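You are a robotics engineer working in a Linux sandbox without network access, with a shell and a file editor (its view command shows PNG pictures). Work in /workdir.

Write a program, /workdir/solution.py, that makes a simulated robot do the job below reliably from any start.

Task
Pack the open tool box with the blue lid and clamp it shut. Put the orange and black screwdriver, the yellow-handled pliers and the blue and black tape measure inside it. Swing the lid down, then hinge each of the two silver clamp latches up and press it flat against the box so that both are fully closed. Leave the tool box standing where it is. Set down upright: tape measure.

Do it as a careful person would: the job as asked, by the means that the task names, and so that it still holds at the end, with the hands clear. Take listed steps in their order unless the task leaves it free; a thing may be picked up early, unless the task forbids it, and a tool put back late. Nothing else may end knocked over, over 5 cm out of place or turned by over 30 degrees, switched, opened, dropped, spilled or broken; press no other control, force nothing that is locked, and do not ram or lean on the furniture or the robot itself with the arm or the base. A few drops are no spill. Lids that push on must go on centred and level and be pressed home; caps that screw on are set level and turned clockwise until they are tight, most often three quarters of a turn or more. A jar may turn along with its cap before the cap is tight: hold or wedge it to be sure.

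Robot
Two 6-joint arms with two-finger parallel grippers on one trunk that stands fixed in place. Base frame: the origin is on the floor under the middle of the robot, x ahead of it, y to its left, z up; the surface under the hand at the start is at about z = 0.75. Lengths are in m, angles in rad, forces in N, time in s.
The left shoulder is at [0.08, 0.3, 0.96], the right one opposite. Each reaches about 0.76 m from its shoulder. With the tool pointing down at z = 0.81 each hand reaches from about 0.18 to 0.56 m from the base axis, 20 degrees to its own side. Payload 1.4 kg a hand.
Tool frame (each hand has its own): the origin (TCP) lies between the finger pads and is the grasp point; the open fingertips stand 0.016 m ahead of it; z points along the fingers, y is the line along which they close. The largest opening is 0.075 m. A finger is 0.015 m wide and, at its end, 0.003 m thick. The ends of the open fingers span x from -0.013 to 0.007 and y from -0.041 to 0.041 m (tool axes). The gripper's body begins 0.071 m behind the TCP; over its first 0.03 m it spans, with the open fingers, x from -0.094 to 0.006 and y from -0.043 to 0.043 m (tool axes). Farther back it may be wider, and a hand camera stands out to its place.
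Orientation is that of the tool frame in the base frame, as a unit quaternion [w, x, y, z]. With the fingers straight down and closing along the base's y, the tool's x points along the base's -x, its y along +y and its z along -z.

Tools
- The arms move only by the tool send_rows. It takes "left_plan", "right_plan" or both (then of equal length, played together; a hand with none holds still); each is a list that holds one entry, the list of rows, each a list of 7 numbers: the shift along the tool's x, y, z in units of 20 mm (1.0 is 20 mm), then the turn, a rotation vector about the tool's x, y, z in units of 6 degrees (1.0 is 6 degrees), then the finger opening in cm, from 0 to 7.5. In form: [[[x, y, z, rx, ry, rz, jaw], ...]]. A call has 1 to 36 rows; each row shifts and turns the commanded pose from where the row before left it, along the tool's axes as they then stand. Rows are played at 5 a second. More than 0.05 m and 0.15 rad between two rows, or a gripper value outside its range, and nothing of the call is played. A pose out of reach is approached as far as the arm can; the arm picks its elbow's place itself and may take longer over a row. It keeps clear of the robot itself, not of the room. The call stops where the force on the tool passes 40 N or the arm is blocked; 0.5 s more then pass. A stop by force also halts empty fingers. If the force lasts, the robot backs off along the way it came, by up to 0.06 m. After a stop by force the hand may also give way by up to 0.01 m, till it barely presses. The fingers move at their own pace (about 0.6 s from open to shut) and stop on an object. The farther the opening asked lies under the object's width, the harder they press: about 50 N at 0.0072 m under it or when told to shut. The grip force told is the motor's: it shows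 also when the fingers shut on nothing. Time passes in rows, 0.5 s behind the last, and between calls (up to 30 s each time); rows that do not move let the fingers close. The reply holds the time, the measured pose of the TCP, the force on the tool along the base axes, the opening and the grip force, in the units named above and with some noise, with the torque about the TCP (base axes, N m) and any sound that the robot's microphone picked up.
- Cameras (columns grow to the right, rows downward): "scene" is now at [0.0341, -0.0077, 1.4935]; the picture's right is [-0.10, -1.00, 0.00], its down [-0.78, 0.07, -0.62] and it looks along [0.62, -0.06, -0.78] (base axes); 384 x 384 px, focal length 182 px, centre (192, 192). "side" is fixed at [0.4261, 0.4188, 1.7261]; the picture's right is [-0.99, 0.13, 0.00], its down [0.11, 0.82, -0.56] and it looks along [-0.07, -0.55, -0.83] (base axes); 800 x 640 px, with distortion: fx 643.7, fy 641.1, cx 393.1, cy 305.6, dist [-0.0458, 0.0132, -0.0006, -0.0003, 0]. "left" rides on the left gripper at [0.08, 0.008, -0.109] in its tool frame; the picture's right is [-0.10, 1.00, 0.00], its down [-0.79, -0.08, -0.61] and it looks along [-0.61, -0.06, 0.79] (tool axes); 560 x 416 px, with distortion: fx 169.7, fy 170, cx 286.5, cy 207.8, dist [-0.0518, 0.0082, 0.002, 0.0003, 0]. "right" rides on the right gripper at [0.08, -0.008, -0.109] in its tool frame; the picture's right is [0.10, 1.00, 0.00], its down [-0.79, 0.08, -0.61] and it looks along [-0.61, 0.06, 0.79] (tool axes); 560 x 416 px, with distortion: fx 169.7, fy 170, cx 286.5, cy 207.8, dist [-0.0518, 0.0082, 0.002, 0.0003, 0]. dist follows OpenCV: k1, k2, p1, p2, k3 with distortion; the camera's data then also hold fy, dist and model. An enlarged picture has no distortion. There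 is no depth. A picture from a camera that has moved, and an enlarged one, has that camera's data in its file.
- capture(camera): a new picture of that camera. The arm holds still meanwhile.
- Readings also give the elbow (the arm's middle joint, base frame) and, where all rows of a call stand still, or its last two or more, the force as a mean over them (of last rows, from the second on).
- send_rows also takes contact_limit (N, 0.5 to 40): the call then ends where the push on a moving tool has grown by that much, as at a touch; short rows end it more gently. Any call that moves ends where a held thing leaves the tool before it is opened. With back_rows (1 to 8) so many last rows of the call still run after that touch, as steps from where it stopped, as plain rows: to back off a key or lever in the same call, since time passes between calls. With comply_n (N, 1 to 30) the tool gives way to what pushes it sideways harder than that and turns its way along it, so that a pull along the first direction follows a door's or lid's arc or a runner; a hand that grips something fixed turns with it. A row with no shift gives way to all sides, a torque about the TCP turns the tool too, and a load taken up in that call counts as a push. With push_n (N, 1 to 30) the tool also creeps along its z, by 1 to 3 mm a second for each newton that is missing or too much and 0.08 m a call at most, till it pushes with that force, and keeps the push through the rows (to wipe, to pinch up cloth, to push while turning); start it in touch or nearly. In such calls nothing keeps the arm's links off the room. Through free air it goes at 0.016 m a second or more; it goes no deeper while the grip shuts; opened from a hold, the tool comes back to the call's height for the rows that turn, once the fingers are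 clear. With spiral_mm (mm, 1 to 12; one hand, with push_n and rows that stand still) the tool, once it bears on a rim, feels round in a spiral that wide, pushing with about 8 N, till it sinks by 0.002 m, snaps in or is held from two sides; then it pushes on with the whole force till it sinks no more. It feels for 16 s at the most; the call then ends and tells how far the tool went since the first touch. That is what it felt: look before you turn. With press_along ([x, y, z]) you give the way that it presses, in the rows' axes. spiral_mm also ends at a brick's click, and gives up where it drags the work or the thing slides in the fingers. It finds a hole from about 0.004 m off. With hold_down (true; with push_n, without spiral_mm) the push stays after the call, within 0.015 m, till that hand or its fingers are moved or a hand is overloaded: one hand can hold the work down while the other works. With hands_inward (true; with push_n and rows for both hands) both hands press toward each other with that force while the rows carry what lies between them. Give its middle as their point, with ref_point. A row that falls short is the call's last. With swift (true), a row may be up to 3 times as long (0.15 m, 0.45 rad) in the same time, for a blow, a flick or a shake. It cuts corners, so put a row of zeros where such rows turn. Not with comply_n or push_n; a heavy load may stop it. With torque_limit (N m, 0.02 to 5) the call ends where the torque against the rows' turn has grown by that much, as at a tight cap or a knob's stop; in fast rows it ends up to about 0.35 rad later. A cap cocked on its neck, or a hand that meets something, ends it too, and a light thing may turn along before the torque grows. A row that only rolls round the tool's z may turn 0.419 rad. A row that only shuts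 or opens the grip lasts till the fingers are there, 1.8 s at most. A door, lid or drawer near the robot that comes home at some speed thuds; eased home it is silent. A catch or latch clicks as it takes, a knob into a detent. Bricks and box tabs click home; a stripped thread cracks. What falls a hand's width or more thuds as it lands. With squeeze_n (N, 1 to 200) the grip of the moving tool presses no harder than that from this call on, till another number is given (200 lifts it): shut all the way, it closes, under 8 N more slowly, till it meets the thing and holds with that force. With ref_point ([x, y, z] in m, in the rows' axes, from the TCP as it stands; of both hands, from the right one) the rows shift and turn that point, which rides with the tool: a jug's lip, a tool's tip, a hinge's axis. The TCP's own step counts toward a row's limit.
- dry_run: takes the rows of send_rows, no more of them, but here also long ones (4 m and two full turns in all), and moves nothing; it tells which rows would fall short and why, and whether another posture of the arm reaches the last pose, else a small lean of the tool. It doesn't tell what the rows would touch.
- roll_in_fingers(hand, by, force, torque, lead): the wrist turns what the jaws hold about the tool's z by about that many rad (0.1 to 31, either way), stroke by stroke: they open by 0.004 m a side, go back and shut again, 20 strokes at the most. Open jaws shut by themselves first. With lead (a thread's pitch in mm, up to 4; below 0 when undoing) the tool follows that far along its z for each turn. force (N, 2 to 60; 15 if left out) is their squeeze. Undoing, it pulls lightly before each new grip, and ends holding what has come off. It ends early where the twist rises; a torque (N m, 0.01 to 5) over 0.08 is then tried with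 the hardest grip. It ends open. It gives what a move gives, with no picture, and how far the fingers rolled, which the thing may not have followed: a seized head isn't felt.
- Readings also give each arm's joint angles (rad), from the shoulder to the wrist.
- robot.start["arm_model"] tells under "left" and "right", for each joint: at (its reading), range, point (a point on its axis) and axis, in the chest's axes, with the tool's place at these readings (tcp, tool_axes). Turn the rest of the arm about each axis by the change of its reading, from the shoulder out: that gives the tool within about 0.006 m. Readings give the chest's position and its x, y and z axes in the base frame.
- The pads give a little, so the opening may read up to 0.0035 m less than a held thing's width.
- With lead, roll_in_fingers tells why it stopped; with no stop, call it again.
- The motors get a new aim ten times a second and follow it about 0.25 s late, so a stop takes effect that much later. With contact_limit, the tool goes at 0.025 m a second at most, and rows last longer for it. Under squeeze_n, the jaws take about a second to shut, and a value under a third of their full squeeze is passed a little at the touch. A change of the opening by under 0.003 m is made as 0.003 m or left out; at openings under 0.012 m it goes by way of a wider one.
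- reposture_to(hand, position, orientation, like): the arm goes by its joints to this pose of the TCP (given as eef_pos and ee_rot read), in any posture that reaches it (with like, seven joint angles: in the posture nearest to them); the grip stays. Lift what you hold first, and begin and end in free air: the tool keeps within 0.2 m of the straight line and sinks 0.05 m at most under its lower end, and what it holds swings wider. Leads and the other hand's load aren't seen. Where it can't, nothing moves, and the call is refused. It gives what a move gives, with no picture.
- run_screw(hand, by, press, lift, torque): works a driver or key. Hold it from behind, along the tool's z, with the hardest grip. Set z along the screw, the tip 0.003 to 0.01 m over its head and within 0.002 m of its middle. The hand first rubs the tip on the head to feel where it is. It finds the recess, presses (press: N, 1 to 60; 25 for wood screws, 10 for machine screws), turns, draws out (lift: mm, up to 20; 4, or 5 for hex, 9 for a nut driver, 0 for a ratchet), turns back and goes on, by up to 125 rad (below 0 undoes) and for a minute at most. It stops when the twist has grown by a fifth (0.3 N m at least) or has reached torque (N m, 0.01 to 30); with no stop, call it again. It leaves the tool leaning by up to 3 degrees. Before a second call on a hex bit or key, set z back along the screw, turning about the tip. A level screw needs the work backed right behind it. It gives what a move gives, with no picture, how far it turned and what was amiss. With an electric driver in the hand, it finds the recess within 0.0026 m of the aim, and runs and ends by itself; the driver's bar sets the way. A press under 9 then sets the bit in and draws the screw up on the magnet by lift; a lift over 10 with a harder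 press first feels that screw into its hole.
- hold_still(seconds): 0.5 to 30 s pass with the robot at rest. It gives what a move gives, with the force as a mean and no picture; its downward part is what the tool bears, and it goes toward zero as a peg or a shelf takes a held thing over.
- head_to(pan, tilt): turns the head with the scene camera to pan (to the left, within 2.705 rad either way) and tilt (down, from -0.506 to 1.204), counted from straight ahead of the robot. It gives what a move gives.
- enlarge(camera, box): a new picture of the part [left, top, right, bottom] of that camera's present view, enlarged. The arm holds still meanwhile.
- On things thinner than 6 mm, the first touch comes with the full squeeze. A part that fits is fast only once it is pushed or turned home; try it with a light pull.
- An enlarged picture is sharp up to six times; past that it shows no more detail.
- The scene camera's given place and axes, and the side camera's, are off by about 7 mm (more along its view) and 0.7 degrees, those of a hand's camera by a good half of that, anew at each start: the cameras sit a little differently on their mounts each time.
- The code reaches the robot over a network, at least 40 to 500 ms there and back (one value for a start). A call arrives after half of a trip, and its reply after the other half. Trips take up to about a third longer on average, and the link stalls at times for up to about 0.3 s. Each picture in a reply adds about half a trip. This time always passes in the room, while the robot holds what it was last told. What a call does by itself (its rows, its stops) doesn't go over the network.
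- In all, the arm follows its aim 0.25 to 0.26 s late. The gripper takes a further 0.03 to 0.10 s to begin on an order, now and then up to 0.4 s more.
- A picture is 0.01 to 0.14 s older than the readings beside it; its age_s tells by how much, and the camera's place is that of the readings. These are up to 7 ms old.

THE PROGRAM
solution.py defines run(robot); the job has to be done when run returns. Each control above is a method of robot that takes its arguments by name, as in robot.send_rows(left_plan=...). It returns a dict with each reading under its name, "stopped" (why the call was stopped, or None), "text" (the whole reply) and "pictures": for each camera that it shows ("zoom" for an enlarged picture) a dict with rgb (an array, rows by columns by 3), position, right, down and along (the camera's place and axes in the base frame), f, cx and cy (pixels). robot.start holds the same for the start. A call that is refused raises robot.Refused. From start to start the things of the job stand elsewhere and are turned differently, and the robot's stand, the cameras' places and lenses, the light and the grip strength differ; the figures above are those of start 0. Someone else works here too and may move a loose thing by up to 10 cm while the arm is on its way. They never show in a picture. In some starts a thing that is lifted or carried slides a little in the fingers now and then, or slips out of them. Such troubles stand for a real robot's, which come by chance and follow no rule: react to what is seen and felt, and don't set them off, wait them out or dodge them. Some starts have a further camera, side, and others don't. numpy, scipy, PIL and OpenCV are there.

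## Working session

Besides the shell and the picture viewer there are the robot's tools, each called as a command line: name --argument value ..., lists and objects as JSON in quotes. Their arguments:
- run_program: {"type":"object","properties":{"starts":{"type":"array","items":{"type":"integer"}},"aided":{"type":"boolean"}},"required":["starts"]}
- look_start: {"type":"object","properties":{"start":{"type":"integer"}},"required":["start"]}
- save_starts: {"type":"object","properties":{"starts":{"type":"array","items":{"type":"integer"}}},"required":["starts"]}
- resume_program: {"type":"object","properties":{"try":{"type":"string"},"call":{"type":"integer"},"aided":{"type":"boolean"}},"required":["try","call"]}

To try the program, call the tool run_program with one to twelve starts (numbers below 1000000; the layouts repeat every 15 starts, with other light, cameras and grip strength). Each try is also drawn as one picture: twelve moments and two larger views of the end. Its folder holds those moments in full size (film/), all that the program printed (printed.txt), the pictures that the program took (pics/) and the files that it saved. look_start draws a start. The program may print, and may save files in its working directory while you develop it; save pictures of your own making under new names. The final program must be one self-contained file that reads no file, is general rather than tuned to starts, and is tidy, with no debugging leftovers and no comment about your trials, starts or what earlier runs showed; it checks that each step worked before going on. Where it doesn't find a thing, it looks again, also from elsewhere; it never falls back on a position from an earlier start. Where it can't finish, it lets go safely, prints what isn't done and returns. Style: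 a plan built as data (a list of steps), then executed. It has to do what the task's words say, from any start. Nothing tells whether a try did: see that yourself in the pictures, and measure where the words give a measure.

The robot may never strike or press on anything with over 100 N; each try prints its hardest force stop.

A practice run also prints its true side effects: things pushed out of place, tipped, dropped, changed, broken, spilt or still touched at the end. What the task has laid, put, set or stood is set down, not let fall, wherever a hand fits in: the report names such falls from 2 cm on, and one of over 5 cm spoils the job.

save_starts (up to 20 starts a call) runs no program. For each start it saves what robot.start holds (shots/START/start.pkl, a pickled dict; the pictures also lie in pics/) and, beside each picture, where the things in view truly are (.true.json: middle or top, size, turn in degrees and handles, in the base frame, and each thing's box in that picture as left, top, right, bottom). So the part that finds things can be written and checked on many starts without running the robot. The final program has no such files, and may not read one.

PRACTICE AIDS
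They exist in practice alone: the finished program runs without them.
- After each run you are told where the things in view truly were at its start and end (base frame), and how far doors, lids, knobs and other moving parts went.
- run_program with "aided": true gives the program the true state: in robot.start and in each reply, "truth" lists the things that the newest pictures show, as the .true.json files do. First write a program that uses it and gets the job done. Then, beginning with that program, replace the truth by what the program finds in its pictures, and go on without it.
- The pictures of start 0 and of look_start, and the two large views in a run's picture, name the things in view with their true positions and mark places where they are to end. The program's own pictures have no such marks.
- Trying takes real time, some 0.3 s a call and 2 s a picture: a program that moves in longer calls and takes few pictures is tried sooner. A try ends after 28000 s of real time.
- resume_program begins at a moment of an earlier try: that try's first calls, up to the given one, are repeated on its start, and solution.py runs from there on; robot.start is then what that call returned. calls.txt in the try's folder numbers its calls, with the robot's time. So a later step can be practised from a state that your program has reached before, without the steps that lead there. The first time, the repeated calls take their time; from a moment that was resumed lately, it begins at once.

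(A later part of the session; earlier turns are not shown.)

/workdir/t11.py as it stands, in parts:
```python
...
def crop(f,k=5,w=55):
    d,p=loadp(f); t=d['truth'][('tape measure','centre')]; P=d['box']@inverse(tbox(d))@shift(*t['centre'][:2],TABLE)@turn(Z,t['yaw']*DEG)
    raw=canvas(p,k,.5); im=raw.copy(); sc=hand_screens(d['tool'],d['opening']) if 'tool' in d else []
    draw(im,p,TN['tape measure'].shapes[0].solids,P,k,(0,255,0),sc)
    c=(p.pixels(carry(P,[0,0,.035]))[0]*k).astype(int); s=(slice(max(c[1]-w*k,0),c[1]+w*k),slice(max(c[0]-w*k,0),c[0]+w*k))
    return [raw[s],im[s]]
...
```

View /workdir/check_final.png

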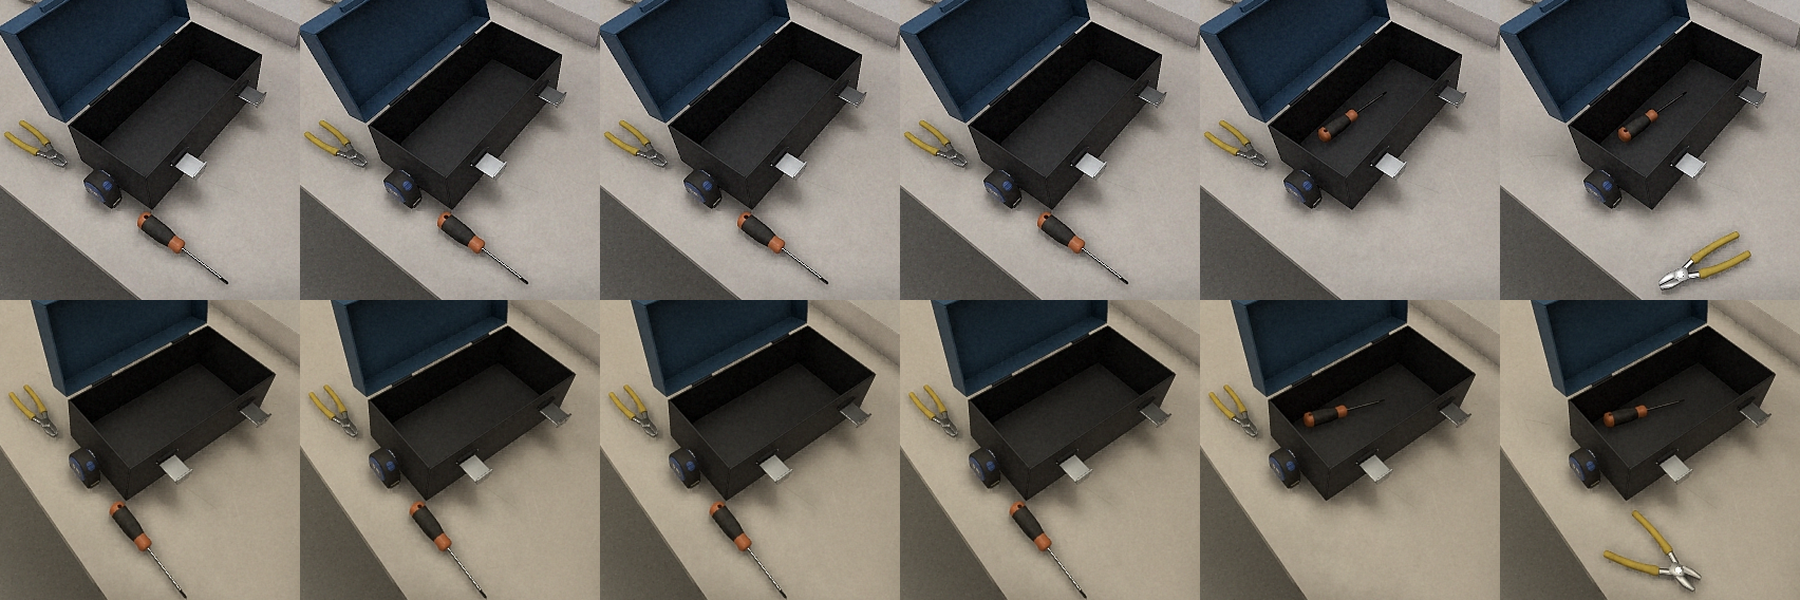

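```bash
cd /workdir; python3 - <<'E'
from PIL import Image
rows=[(30003,[180,229,262,383]),(30012,[193,228,248,340])]
S=400; W=Image.new('RGB',(4*S,2*S))
for r,(s,ns) in enumerate(rows):
    for c,n in enumerate(ns):
        im=Image.open(f'/workdir/runs/047_start{s}/pics/{n:03d}_zoom.png').convert('RGB'); w,h=im.size
        W.paste(im.crop((int(.08*w),int(.05*h),int(.85*w),int(.82*h))).resize((S,S),Image.LANCZOS),(S*c,S*r))
W.save('/workdir/check_final2.png')
E
```

```text
(no output)
```

View /workdir/check_final2.png

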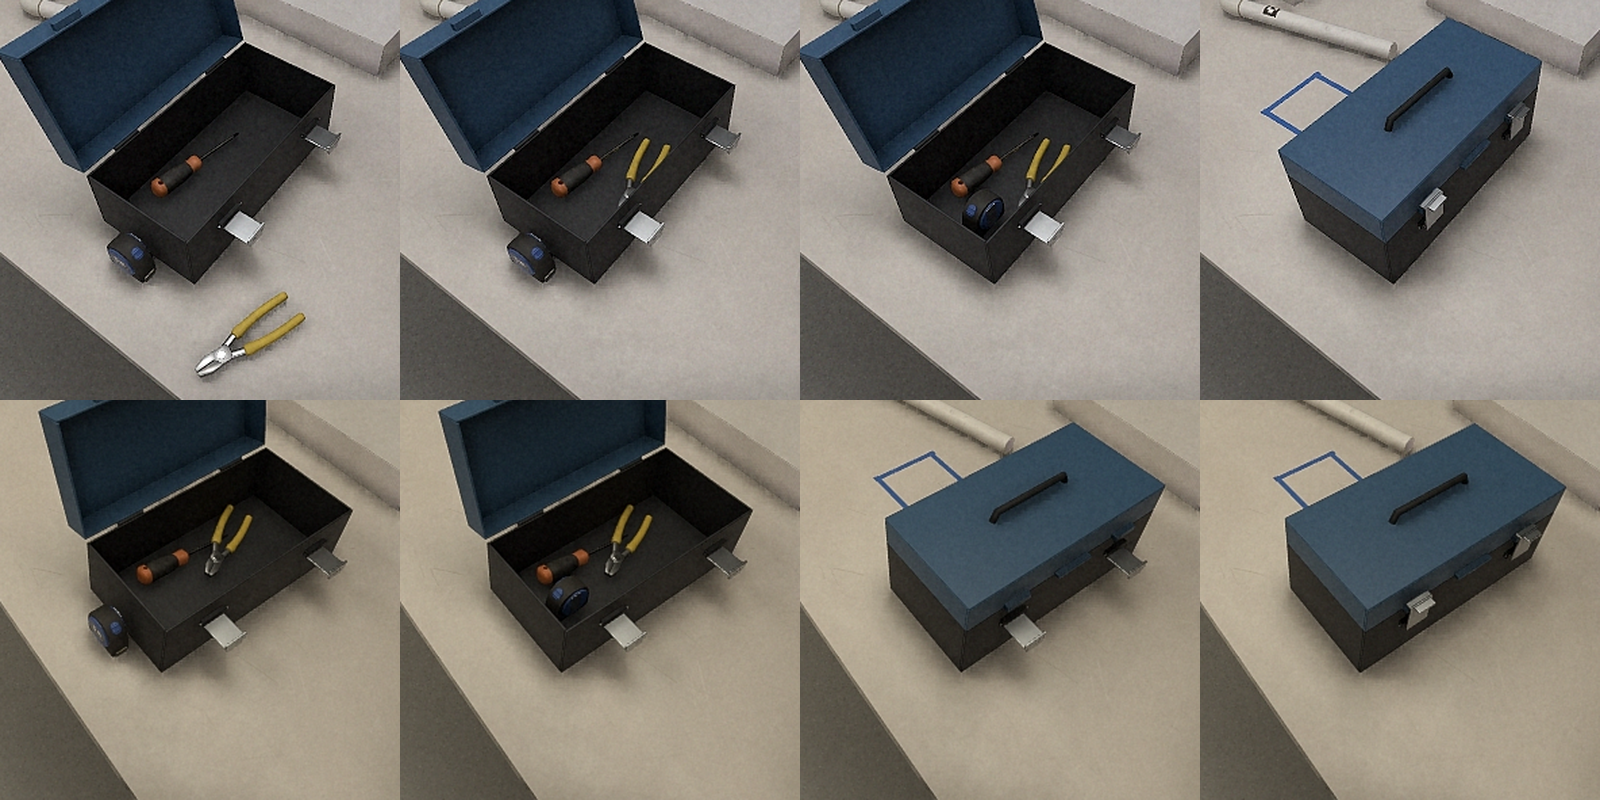

